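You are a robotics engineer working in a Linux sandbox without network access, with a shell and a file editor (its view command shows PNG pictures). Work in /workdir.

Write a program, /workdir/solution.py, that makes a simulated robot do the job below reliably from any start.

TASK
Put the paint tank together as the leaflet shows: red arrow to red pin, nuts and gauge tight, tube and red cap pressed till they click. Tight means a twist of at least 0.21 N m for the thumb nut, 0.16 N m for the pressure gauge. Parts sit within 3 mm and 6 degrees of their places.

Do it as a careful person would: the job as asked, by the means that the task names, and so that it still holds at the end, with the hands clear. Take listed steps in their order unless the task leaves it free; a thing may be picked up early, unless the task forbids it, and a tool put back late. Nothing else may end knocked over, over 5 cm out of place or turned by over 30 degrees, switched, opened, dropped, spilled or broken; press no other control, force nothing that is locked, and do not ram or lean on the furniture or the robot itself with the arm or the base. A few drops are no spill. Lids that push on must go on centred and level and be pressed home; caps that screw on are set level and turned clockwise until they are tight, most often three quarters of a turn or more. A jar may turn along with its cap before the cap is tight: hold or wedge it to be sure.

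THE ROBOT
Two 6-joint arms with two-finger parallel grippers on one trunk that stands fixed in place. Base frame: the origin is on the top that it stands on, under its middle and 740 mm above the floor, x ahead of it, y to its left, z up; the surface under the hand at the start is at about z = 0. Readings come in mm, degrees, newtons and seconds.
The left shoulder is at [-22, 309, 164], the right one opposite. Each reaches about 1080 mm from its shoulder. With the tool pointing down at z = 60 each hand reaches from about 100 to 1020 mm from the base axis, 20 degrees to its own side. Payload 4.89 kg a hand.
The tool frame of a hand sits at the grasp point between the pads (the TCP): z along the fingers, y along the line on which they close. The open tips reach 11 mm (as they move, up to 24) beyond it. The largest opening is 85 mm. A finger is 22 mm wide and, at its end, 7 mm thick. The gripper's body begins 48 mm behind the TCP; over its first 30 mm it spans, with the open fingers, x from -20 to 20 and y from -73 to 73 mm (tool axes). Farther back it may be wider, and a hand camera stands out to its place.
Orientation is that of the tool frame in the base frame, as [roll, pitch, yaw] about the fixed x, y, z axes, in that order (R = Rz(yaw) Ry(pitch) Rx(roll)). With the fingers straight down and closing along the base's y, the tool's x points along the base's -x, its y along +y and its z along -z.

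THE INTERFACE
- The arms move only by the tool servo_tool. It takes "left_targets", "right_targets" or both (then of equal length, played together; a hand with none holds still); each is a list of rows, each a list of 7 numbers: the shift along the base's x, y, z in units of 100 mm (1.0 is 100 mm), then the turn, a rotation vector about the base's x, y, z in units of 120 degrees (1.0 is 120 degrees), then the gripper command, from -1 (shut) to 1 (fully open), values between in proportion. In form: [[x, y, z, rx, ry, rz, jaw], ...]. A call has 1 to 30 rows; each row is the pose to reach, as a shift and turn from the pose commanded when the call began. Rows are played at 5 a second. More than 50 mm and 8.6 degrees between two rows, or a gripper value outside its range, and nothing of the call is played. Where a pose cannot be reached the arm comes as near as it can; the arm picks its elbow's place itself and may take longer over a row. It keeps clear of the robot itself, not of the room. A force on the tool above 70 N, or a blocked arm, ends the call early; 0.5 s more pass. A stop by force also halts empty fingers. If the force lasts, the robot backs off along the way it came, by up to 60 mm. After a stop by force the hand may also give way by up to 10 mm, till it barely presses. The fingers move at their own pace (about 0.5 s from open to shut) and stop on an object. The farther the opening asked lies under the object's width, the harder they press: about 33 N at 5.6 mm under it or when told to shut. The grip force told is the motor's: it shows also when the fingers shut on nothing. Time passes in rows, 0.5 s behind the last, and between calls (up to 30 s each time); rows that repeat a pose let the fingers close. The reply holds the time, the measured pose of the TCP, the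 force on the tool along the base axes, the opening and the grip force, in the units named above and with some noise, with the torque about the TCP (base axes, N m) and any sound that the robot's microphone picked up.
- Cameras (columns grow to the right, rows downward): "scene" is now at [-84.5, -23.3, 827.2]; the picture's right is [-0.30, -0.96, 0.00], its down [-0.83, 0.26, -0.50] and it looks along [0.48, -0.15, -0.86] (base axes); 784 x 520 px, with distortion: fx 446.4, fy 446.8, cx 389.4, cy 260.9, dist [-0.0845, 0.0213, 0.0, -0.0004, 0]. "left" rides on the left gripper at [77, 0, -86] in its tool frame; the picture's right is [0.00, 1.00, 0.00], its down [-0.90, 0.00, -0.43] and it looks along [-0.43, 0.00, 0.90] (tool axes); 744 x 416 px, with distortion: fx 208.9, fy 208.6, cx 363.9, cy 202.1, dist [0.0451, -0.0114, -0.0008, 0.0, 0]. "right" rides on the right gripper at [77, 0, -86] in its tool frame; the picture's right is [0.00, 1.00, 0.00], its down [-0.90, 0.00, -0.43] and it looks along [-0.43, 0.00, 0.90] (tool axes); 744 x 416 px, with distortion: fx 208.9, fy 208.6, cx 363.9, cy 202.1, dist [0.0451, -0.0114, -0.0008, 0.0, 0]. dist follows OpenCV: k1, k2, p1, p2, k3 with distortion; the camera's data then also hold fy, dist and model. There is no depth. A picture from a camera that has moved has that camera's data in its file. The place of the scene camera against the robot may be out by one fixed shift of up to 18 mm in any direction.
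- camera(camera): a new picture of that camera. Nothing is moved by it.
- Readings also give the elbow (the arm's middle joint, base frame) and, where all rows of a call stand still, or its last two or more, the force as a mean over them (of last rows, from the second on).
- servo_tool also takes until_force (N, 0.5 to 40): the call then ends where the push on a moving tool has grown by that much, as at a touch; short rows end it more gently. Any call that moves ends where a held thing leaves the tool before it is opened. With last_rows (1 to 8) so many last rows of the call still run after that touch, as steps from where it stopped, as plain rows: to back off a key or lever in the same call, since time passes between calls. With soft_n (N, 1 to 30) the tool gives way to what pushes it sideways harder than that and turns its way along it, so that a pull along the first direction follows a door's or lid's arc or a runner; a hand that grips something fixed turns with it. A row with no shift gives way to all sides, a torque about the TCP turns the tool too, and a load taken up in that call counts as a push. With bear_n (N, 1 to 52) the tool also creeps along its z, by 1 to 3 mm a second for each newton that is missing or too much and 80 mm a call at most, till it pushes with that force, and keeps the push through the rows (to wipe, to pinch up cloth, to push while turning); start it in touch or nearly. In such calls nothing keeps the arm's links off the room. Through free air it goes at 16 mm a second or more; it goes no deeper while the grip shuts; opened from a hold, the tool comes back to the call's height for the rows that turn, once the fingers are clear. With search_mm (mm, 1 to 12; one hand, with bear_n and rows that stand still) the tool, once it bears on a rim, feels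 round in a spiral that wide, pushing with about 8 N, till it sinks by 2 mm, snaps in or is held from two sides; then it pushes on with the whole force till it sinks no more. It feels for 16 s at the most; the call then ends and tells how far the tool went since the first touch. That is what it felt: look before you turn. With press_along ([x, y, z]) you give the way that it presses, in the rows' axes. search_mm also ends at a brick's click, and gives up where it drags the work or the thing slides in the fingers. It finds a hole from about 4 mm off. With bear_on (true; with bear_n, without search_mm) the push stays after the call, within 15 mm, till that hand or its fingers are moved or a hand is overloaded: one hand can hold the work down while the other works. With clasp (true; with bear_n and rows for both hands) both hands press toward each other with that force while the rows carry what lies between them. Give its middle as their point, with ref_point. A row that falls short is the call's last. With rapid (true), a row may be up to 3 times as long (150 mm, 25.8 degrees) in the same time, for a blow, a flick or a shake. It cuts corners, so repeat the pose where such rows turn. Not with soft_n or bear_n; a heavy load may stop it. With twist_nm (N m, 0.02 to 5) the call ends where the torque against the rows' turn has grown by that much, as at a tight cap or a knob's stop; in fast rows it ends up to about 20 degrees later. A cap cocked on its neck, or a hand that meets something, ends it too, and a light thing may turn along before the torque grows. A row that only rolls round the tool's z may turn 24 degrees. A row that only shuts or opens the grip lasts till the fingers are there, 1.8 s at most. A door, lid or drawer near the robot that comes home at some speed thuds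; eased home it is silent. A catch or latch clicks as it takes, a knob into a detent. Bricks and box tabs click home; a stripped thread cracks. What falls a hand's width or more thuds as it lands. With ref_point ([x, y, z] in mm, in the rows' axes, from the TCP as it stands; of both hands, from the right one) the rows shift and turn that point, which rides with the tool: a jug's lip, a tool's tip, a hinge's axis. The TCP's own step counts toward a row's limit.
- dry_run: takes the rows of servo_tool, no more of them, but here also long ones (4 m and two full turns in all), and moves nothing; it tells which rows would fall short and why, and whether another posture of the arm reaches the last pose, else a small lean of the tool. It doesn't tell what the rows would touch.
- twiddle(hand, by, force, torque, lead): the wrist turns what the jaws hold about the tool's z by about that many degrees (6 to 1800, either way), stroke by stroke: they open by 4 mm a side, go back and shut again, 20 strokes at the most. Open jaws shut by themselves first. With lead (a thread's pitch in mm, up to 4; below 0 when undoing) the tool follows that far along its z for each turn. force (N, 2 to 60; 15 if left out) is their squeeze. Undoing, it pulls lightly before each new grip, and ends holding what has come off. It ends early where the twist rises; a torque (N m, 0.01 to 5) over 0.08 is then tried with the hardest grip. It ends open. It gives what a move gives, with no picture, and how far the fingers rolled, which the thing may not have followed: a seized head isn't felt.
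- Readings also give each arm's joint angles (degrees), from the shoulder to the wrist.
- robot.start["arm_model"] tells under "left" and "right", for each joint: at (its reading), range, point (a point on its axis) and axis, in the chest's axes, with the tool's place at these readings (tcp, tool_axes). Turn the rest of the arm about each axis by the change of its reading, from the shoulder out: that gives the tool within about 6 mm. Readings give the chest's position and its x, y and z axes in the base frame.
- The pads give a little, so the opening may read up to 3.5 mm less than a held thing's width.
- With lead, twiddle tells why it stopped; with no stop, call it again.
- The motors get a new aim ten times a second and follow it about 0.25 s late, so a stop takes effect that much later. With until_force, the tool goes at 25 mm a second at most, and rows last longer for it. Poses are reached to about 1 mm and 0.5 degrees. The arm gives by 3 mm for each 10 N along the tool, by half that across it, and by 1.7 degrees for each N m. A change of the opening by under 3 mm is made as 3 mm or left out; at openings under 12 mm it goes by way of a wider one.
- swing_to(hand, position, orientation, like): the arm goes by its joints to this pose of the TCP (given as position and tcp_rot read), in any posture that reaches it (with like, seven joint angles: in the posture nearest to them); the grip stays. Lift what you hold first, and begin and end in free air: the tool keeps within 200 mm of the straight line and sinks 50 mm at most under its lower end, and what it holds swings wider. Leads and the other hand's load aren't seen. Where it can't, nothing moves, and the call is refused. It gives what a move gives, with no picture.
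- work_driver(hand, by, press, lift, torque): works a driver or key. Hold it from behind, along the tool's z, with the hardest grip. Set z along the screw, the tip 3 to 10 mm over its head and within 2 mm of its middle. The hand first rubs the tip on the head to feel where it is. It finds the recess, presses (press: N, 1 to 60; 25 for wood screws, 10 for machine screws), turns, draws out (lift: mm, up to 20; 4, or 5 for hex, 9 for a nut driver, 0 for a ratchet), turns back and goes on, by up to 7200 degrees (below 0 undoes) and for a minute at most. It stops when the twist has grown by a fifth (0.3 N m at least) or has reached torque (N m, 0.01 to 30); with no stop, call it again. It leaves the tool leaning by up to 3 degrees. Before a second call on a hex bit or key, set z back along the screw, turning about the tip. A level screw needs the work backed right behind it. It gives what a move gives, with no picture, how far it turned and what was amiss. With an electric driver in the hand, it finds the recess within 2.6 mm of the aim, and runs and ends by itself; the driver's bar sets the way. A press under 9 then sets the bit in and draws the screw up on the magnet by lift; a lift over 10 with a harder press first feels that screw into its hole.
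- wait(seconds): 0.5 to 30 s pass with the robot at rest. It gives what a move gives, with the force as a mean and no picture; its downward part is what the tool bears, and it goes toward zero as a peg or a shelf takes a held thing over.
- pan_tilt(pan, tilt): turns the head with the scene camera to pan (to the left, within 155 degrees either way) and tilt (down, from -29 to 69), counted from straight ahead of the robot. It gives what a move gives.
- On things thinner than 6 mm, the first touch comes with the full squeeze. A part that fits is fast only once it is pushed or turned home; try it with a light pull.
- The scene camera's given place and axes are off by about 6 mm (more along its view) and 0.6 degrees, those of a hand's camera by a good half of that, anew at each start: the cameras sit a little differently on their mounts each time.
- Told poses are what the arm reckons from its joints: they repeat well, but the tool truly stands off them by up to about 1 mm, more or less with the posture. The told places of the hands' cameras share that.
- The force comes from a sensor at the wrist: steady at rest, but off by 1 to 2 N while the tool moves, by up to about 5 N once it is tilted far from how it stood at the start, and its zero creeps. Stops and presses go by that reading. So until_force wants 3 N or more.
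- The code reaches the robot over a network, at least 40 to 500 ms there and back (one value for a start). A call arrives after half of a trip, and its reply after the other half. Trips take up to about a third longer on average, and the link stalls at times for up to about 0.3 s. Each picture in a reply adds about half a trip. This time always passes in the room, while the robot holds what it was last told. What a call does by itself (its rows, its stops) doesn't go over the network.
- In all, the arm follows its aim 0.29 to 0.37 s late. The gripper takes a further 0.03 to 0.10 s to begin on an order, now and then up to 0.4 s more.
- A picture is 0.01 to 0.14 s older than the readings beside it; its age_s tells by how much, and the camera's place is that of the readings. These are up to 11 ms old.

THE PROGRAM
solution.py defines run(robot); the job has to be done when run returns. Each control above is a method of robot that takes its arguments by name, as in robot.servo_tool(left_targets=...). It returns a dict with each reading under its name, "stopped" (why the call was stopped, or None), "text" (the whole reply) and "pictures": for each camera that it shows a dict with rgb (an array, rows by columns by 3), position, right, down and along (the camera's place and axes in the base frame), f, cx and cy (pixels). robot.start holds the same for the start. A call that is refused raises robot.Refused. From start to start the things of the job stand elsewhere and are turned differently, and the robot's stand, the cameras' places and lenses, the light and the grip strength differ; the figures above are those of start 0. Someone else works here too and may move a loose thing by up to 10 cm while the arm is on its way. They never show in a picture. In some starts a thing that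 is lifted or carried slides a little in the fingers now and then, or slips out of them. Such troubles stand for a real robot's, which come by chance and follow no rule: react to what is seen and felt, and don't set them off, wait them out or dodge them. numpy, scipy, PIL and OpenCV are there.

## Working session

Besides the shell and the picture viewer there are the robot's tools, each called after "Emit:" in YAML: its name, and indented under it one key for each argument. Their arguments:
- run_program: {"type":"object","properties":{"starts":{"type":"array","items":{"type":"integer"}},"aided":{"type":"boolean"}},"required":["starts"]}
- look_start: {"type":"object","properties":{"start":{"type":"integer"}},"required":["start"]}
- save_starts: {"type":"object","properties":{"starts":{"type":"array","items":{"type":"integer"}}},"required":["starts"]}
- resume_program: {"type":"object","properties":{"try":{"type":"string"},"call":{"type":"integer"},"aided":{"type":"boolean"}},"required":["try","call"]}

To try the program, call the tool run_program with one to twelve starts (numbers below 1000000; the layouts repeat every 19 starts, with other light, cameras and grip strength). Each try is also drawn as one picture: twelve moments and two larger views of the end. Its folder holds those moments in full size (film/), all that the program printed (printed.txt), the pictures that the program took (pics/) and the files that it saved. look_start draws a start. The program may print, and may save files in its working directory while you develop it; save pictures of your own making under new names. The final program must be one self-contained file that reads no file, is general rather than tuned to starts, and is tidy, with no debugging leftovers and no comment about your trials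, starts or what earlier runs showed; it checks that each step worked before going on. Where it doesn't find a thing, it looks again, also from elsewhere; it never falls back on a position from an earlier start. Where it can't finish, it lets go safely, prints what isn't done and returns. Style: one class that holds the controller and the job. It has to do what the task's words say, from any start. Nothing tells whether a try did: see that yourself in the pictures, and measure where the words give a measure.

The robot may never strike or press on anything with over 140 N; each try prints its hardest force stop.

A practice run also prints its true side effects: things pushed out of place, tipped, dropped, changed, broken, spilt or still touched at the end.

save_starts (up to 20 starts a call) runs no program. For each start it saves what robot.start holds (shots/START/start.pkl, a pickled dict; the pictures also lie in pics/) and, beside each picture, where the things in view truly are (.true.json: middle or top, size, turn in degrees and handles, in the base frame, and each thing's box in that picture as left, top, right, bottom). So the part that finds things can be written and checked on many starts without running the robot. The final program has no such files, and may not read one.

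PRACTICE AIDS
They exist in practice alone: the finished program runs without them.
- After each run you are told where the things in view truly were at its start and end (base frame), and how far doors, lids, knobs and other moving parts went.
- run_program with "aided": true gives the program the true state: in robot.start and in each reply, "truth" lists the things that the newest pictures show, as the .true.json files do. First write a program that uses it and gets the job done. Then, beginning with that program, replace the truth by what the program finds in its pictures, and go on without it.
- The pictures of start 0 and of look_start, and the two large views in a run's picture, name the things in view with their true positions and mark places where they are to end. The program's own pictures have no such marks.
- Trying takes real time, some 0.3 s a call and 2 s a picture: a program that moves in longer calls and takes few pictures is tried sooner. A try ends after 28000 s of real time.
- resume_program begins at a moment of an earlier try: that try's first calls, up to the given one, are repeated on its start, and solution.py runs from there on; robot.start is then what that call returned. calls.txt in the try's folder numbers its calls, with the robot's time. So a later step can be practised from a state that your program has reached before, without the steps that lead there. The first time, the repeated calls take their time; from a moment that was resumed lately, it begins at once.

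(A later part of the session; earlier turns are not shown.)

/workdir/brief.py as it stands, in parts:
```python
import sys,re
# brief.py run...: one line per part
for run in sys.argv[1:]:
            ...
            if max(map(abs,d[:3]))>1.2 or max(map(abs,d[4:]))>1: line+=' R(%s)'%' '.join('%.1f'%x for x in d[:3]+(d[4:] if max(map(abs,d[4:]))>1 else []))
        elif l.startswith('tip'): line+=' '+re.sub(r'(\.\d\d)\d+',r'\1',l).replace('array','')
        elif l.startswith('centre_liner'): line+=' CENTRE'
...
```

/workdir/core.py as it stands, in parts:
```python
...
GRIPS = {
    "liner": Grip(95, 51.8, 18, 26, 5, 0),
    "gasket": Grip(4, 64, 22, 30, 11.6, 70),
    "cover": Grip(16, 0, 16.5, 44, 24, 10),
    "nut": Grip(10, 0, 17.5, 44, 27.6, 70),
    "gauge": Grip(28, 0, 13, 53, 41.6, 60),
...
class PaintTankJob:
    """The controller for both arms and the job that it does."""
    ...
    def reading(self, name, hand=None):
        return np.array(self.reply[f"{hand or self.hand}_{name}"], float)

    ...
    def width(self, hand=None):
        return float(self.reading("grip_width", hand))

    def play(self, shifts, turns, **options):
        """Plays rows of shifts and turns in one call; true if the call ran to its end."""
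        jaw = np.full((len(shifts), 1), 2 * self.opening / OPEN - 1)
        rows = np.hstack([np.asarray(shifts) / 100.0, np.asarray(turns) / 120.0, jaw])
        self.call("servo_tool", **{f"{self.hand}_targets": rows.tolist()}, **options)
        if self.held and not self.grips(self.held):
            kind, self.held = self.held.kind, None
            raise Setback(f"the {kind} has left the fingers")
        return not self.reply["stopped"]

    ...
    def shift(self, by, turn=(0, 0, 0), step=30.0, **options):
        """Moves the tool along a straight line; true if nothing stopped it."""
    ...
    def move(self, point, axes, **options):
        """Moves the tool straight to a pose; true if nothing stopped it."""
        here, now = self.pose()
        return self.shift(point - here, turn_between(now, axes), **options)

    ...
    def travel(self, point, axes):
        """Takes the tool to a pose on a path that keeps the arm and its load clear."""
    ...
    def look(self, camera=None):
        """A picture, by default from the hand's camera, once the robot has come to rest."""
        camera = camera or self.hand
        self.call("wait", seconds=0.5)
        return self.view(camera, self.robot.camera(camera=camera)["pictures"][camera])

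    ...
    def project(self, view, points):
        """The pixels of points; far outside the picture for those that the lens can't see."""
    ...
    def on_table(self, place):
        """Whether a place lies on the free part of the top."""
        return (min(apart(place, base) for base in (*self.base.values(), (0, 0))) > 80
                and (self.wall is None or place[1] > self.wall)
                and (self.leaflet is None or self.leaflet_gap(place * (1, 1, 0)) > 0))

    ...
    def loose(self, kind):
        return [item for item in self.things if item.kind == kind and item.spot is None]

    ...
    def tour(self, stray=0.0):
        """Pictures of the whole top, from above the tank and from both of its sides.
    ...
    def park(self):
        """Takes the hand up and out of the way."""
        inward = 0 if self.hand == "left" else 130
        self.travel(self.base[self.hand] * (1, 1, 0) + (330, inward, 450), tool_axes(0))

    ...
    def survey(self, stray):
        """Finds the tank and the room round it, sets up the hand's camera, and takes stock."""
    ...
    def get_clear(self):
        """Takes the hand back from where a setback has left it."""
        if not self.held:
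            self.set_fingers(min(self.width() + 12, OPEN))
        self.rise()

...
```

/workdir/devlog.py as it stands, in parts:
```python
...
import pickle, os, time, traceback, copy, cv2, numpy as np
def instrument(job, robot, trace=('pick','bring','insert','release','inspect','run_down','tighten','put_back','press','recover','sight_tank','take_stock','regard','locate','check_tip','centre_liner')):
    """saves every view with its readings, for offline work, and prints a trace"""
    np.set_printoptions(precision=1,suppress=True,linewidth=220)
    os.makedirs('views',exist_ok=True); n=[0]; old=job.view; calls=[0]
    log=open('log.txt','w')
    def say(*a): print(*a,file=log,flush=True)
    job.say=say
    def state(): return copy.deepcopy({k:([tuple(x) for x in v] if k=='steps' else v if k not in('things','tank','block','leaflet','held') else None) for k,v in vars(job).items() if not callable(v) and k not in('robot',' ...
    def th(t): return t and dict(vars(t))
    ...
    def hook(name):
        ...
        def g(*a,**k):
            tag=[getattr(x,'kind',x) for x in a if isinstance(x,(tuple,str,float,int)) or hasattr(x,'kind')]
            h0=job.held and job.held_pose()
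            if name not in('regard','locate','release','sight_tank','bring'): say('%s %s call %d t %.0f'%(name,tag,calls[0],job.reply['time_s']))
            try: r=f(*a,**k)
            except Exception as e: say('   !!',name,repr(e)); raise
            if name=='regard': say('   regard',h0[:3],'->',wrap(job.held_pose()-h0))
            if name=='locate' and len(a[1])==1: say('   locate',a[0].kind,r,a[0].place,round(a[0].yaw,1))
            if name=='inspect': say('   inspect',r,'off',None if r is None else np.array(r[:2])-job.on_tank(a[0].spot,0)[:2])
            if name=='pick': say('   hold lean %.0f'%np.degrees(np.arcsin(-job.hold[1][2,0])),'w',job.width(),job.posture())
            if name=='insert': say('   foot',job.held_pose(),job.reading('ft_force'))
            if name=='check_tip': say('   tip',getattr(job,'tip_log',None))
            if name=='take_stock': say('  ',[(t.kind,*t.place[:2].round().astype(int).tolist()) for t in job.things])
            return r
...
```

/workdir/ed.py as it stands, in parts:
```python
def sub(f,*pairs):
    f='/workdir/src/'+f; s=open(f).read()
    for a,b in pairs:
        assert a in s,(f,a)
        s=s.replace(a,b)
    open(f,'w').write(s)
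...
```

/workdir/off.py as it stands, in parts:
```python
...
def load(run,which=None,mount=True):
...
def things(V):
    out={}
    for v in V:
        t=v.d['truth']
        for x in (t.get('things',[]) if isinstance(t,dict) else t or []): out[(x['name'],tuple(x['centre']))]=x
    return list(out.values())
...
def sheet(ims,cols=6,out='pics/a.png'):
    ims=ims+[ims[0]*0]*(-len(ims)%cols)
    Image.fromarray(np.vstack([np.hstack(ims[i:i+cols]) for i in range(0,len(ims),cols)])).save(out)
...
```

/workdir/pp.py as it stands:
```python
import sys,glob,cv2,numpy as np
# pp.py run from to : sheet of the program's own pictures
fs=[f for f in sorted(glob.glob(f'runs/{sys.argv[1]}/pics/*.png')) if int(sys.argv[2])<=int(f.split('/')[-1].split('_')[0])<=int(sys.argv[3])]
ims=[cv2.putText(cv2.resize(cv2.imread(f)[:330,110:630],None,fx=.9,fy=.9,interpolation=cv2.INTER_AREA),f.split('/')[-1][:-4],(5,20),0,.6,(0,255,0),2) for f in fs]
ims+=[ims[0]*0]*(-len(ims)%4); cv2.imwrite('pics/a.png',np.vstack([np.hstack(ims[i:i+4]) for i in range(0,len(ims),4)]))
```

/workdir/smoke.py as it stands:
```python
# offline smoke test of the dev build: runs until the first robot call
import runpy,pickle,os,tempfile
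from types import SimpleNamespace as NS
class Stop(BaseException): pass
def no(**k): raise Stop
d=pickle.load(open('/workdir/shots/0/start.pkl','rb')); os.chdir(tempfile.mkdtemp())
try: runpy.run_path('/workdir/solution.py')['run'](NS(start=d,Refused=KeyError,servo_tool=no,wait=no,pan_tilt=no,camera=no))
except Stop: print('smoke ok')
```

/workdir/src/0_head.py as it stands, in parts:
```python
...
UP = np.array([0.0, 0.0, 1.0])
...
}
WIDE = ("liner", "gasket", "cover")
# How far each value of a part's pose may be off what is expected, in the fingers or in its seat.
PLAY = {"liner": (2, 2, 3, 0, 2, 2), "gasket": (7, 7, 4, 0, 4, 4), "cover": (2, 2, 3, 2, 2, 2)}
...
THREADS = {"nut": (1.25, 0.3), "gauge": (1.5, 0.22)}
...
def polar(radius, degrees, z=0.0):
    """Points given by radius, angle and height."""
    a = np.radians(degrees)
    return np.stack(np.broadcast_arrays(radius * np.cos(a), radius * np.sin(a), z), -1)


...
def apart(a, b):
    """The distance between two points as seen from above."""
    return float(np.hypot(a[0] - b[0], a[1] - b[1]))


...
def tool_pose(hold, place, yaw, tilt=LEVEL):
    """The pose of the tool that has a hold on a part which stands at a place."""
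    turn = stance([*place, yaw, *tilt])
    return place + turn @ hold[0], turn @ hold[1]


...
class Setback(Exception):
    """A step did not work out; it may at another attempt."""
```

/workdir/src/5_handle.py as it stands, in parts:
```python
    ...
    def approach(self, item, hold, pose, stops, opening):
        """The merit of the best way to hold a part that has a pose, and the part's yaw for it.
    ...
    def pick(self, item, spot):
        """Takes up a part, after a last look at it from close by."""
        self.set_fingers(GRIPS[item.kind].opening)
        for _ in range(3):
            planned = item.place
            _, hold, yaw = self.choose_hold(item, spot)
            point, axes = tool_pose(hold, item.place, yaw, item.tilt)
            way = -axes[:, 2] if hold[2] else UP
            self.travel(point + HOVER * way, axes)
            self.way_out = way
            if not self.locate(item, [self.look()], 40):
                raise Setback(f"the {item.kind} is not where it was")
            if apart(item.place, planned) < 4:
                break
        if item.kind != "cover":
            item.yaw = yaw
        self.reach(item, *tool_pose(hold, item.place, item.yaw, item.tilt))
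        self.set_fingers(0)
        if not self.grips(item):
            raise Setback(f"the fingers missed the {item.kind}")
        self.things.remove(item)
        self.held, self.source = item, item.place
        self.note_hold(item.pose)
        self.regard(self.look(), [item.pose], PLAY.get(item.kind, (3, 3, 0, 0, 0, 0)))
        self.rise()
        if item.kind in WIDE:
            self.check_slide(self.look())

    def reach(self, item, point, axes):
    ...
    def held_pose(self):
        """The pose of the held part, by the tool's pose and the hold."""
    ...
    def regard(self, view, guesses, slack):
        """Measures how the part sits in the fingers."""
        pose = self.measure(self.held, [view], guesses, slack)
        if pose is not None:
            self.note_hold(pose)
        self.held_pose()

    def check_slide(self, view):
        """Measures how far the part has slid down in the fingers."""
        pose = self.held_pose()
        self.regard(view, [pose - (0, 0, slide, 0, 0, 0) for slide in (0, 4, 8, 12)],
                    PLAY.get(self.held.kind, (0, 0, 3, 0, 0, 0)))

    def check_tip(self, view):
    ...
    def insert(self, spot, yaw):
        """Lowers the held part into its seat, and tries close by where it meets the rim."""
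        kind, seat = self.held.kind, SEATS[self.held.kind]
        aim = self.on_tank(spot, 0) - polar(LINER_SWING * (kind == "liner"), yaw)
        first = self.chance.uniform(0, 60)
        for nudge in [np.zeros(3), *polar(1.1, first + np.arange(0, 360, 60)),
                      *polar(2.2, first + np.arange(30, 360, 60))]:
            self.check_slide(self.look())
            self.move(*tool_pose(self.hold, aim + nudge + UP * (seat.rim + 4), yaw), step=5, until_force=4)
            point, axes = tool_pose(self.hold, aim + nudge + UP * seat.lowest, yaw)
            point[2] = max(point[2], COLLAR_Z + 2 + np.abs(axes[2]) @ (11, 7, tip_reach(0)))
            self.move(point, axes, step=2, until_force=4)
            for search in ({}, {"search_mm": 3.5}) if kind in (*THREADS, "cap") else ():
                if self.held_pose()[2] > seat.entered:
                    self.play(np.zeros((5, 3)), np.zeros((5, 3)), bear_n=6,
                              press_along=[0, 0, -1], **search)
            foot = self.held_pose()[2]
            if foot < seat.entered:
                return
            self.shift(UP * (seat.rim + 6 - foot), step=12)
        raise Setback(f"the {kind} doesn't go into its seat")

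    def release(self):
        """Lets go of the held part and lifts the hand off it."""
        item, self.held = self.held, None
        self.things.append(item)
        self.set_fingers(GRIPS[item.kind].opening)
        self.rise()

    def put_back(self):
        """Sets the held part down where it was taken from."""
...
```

```bash
cd /workdir; for f in runs/0{16,17,18,19,20,22,23,24,26}_*/log.txt; do r=$(dirname $f); grep -B1 -E "^   !! (pick|bring|insert|sight_tank|check_tip).*left the fingers" $f | grep -E "call|!!" | tr '\n' ' ' | sed -E "s/ +/ /g; s/servo_tool //g; s/F \[[^]]*\]//g; s/\['[^]]*\]//g; s/Setback//g; s/has left the fingers//g" | sed "s#^#${r#runs/} #" | cut -c1-220; echo; done | grep -v '^$'; ls -d runs/0{16,17,18,19,20,22,23,24,26}_* | wc -l; cat runs/0{22,23,24,26,27}_*/printed.txt | grep setback | cut -c1-50 | sort | uniq -c | sort -rn
```

```text
016_start1  call 81 127.4 [372.9, 94.8, 76.1]  w 0.0  !! pick ('the cover ') 
016_start2  call 256 397.1 [327.6, -242.2, 169.9]  w 0.0  !! insert ('the cover ') 
018_start1  call 63 105.1 [312.6, -395.8, 73.4]  w 0.0  !! pick ('the gasket ') 
018_start2  call 244 337.9 [435.4, -189.1, 177.7]  w 0.0  !! sight_tank ('the nut ') !! bring ('the nut ') 
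020_start13  call 63 111.8 [349.0, -515.8, 73.5]  w 0.0  !! pick ('the gasket ') 
020_start5  call 235 392.9 [457.8, -320.1, 166.9]  w 0.0  !! sight_tank ('the nut ') !! bring ('the nut ') 
020_start8  call 134 219.4 [223.0, -213.3, 75.1]  w 0.0  !! pick ('the nut ') 
022_start33  !! pick ('the tube ') 
023_start19  call 227 357.4 [282.5, -4.9, 75.4]  w 0.0  !! pick ('the nut ') !! pick ('the tube ') 
024_start30  call 91 151.5 [429.3, -230.9, 81.0]  w 0.0  !! pick ('the cover ') 
024_start31  call 98 181.6 [270.6, -319.0, 74.8]  w 0.0  !! pick ('the gasket ') 
026_start30  call 104 176.7 [476.8, -301.9, 186.8]  w 0.0  !! sight_tank ('the cover ') !! bring ('the cover ') 
39
      9 setback: no nut is to be seen
      5 setback: the nut is not tight
      4 setback: the gasket doesn't go into its seat
      3 setback: the tank is not to be seen
      2 setback: the tube has left the fingers
      2 setback: the nut is not where it was
      2 setback: the nut is not to be seen in its seat
      2 setback: the liner is not where it was
      2 setback: the hand doesn't get to the nut
      2 setback: the fingers missed the nut
      2 setback: the fingers missed the gasket
      2 setback: the cover is not where it was
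      2 setback: the cover has left the fingers
      2 setback: the arm fell short of its pose
      1 setback: the nut has left the fingers
      1 setback: the hand doesn't get to the liner
      1 setback: the hand doesn't get to the cap
      1 setback: the gasket has left the fingers
      1 setback: the arm was stopped: stopped in row 18 (r
      1 setback: the arm was stopped: stopped in row 12 (r
      1 setback: the arm was stopped: stopped in row 11 (rgrep: runs/017_*/log.txt: No such file or directory
```

```bash
cd /workdir
cat > /tmp/e4.py <<'E'
from ed import *
sub('0_head.py',('WIDE = ("liner", "gasket", "cover")\n','WIDE, SMALL = ("liner", "gasket", "cover"), ("nut", "gauge", "cap")\n'))
sub('5_handle.py',
('''        """Measures how far the part has slid down in the fingers."""
        pose = self.held_pose()
        self.regard(view, [pose - (0, 0, slide, 0, 0, 0) for slide in (0, 4, 8, 12)],
                    PLAY.get(self.held.kind, (0, 0, 3, 0, 0, 0)))
''','''        """Measures how far the part has slid down in the fingers, if it is large enough to tell."""
        pose = self.held_pose()
        if self.held.kind not in SMALL:
            self.regard(view, [pose - (0, 0, slide, 0, 0, 0) for slide in (0, 4, 8, 12)],
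                        PLAY.get(self.held.kind, (0, 0, 3, 0, 0, 0)))
'''),
('''            self.check_slide(self.look())
            self.move(*tool_pose(self.hold, aim + nudge''','''            if kind not in SMALL:
                self.check_slide(self.look())
            self.move(*tool_pose(self.hold, aim + nudge'''),
('''            for search in ({}, {"search_mm": 3.5}) if kind in (*THREADS, "cap") else ():
                if self.held_pose()[2] > seat.entered:
                    self.play(np.zeros((5, 3)), np.zeros((5, 3)), bear_n=6,
                              press_along=[0, 0, -1], **search)
            foot = self.held_pose()[2]
            if foot < seat.entered:
                return
            self.shift(UP * (seat.rim + 6 - foot), step=12)
        raise Setback(f"the {kind} doesn't go into its seat")
''','''            if self.feel_in(seat) if kind in SMALL else self.held_pose()[2] < seat.entered:
                return
            self.shift(UP * max(seat.rim + 6 - self.held_pose()[2], 6), step=12)
        raise Setback(f"the {kind} doesn't go into its seat")

    def feel_in(self, seat):
        """Feels a small part into its seat; true if that then holds it from both sides."""
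        still = np.zeros((5, 3))
        self.play(still, still, bear_n=6, press_along=[0, 0, -1])
        if self.held_pose()[2] > seat.entered:
            self.play(still, still, bear_n=6, press_along=[0, 0, -1], search_mm=3.5)
        if self.snapped:
            return True
        across, pushes = self.pose()[1][:, 1], []
        for step in (1.5 * UP, 1.8 * across, -3.6 * across, 1.8 * across):
            self.shift(step)
            pushes.append(self.reading("ft_force") @ across)
        self.probe_log = pushes
        return pushes[2] - pushes[1] > 5
'''))
E
python /tmp/e4.py; python - <<'E'
s=open('devlog.py').read()
s=s.replace("'centre_liner')):","'centre_liner','feel_in')):").replace("            if name=='check_tip'","            if name=='feel_in': say('   felt',r,np.array(getattr(job,'probe_log',0)),'z %.1f'%job.held_pose()[2])\n            if name=='check_tip'").replace("'release','sight_tank','bring')","'release','sight_tank','bring','feel_in')").replace("if isinstance(x,(tuple,str,float,int))","if type(x) in (tuple,str,float,int)")
open('devlog.py','w').write(s)
s=open('brief.py').read()
s=s.replace("        elif l.startswith('tip')","        elif l.startswith('felt'): line+=' '+l\n        elif l.startswith('tip') and 'None' not in l")
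open('brief.py','w').write(s)
E
cat > tail_drop.py <<'E'

def run(robot):
    import sys; sys.path.insert(0,'/workdir'); import devlog
    J=PaintTankJob(robot)
    devlog.instrument(J,robot)
    J.survey(0)
    rng=np.random.default_rng(int(J.tank.place[1]**2*1000))
    free=[p for p in (J.tank.place+polar(r,a) for r in (190,260) for a in (100,130,70,-100,-130,-70,160)) if J.on_table(p) and p[0]>170 and p[1]>J.wall+120]
    for kind,lean in (('nut',50),('nut',-70),('nut',0),('cap',55),('gauge',0),('tube',10),('liner',30)):
        try:
            item=[t for t in J.loose(kind) if not hasattr(t,'done')][0]; item.done=1
            J.pick(item,(0,0))
            spot=max(free,key=lambda p:min(apart(p,t.place)-t.bulk[0][2] for t in J.things))
            pose=np.r_[spot+UP*rng.uniform(70,130),0,polar(lean,rng.uniform(0,360))[:2]]
            yaw=J.approach(item,(*J.hold[:2],False),pose,(0,20),J.width())[1]
            J.travel(*tool_pose(J.hold,pose[:3],yaw,pose[4:]))
            item.pose=np.r_[spot,0,0,0]; J.release()
        except Setback as e: print(kind,e); J.get_clear(); J.put_back()
    J.tour(0)
    J.park()
E
./mk.sh tail_drop.py; python smoke.py
```

```text
smoke ok
```

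Emit:
run_program:
  starts: [40,45]
  aided: true

```text
start 40: the program ran to its end; ended at 359 s after 166 calls; force stops 0; side effects: none; picture: runs/028_start40/film.png
truly, at the start (base frame, mm): tank liner middle [455.0, -434.0, 51.0], turned -105.0 degrees; rubber gasket middle [303.0, -440.0, 4.0], turned -90.0 degrees; tank cover middle [415.0, -34.0, 20.0], turned -84.0 degrees; thumb nut middle [468.0, -225.0, 8.0], turned 163.0 degrees; thumb nut middle [499.0, -174.0, 8.0], turned -35.0 degrees; thumb nut middle [265.0, -3.0, 8.0], turned -1.0 degrees; thumb nut middle [451.0, -171.0, 8.0], turned 81.0 degrees; pressure gauge middle [407.0, -571.0, 49.0], turned -84.0 degrees; pickup tube middle [476.0, -563.0, 77.0], turned -84.0 degrees; regulator cap middle [152.0, -312.0, 10.0], turned -110.0 degrees; paint tank middle [328.0, -245.0, 71.0], turned -90.0 degrees; fitting block middle [442.0, -567.0, 20.0], turned -84.0 degrees; leaflet middle [649.0, -316.0, 133.0], turned -91.0 degrees; red scrap tray middle [378.0, 185.0, 14.0], turned -90.0 degrees
truly, at the end (base frame, mm): tank liner middle [455.0, -434.0, 51.0], turned -106.0 degrees; rubber gasket middle [303.0, -440.0, 4.0], turned -90.0 degrees; tank cover middle [415.0, -34.0, 20.0], turned -84.0 degrees; thumb nut middle [469.0, -225.0, 8.0], turned 163.0 degrees; thumb nut middle [499.0, -174.0, 8.0], turned -35.0 degrees; thumb nut middle [363.0, -125.0, 14.0], turned -160.0 degrees; thumb nut middle [451.0, -170.0, 8.0], turned 141.0 degrees; pressure gauge middle [406.0, -571.0, 49.0], turned -84.0 degrees; pickup tube middle [476.0, -562.0, 77.0], turned -82.0 degrees; regulator cap middle [253.0, 65.0, 10.0], turned -128.0 degrees; short shutter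 middle [348.0, 500.0, 67.0], turned -90.0 degrees; mangled spike middle [438.0, 360.0, 46.0], turned -90.0 degrees; paint tank middle [328.0, -245.0, 71.0], turned -90.0 degrees; mangled spike middle [258.0, 360.0, 46.0], turned -90.0 degrees; leaflet middle [649.0, -316.0, 133.0], turned -91.0 degrees; leaflet middle [642.0, 500.0, 133.0], turned -90.0 degrees
nut a pose is out of the arm's reach
nut the arm fell short of its pose
gauge the arm fell short of its pose
tube no clear path for the arm
liner the arm was stopped: stopped in row 8 (right hand): the arm was blocked (forearm on something outside); the commanded pose is now the measured one

start 45: the program ran to its end; ended at 275 s after 150 calls; force stops 0; side effects: none; picture: runs/028_start45/film.png
truly, at the start (base frame, mm): tank liner middle [470.0, -317.0, 51.0], turned -91.0 degrees; rubber gasket middle [246.0, -377.0, 4.0], turned -84.0 degrees; tank cover middle [433.0, 75.0, 20.0], turned -90.0 degrees; thumb nut middle [160.0, 18.0, 8.0], turned 88.0 degrees; thumb nut middle [278.0, 55.0, 8.0], turned -138.0 degrees; thumb nut middle [511.0, -191.0, 8.0], turned 66.0 degrees; thumb nut middle [233.0, -7.0, 8.0], turned 122.0 degrees; pressure gauge middle [460.0, -460.0, 49.0], turned -89.0 degrees; pickup tube middle [530.0, -458.0, 77.0], turned -89.0 degrees; regulator cap middle [359.0, -430.0, 10.0], turned 140.0 degrees; fitting block middle [495.0, -459.0, 20.0], turned -89.0 degrees; leaflet middle [645.0, -165.0, 133.0], turned -91.0 degrees; paint tank middle [328.0, -145.0, 71.0], turned -90.0 degrees
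truly, at the end (base frame, mm): tank liner middle [388.0, -319.0, 60.0], turned -144.0 degrees; rubber gasket middle [246.0, -377.0, 4.0], turned -84.0 degrees; tank cover middle [433.0, 75.0, 20.0], turned -90.0 degrees; thumb nut middle [160.0, 18.0, 8.0], turned 88.0 degrees; thumb nut middle [297.0, 37.0, 8.0], turned 48.0 degrees; thumb nut middle [511.0, -191.0, 8.0], turned 63.0 degrees; thumb nut middle [232.0, -10.0, 8.0], turned 121.0 degrees; pressure gauge middle [421.0, -400.0, 15.0], turned -148.0 degrees; pickup tube middle [70.0, 141.0, 7.0], turned -156.0 degrees; regulator cap middle [352.0, -376.0, 10.0], turned 143.0 degrees; mangled spike middle [438.0, 460.0, 46.0], turned -90.0 degrees; mangled spike middle [258.0, 460.0, 46.0], turned -90.0 degrees; short shutter middle [348.0, 600.0, 67.0], turned -90.0 degrees; paint tank middle [328.0, -145.0, 71.0], turned -90.0 degrees
nut the arm fell short of its pose
cap the cap is not where it was
```

```bash
cd /workdir; cat > t_tipped.py <<'E'
from t_liner import *
def tour_views(run):
    n=len(glob.glob(f'{run}/views/[0-9]*.pkl')); J,V=load(run,range(n-8,n)); return J,V
def crop(J,v,c,mm,size=230):
    c=np.array(c,float); u=J.project(v,c); s=size/(2*mm*v.focal[0]/((c-v.origin)@v.axes[:,2]))
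    M=np.array([[s,0,size/2-s*u[0]],[0,s,size/2-s*u[1]]])
    return cv2.warpAffine((255*(v.rgb/255.)**.7).astype(np.uint8),M,(size,size),flags=cv2.INTER_CUBIC),M
if __name__=='__main__':
    ims=[]
    for run in ('runs/028_start40','runs/028_start45'):
        J,V=tour_views(run)
        for t in things(V):
            if t['tilt']>5 and any(k in t['name'] for k in GRIPS):
                print(run,t); ims+=[crop(J,v,t['centre'],max(t['size'])*.75+8)[0] for v in V]
    sheet(ims,8)
E
python t_tipped.py
```

```text
runs/028_start40 {'name': 'thumb nut', 'centre': [363.0, -125.0, 14.0], 'size': [28.0, 27.0, 16.0], 'yaw': -160.0, 'tilt': 82, 'foot_top_z': [-6.0, 34.0]}
runs/028_start40 {'name': 'regulator cap', 'centre': [253.0, 65.0, 10.0], 'size': [28.0, 28.0, 20.0], 'yaw': -128.0, 'tilt': 180, 'foot_top_z': [0.0, 20.0]}
runs/028_start45 {'name': 'tank liner', 'centre': [388.0, -319.0, 60.0], 'size': [107.0, 107.0, 102.0], 'yaw': -144.0, 'tilt': 13, 'foot_top_z': [-6.0, 127.0]}
runs/028_start45 {'name': 'pressure gauge', 'centre': [421.0, -400.0, 15.0], 'size': [42.0, 42.0, 37.0], 'yaw': -148.0, 'tilt': 49, 'foot_top_z': [-17.0, 47.0]}
runs/028_start45 {'name': 'pickup tube', 'centre': [70.0, 141.0, 7.0], 'size': [18.0, 18.0, 146.0], 'yaw': -156.0, 'tilt': 88, 'foot_top_z': [-9.0, 23.0]}
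```

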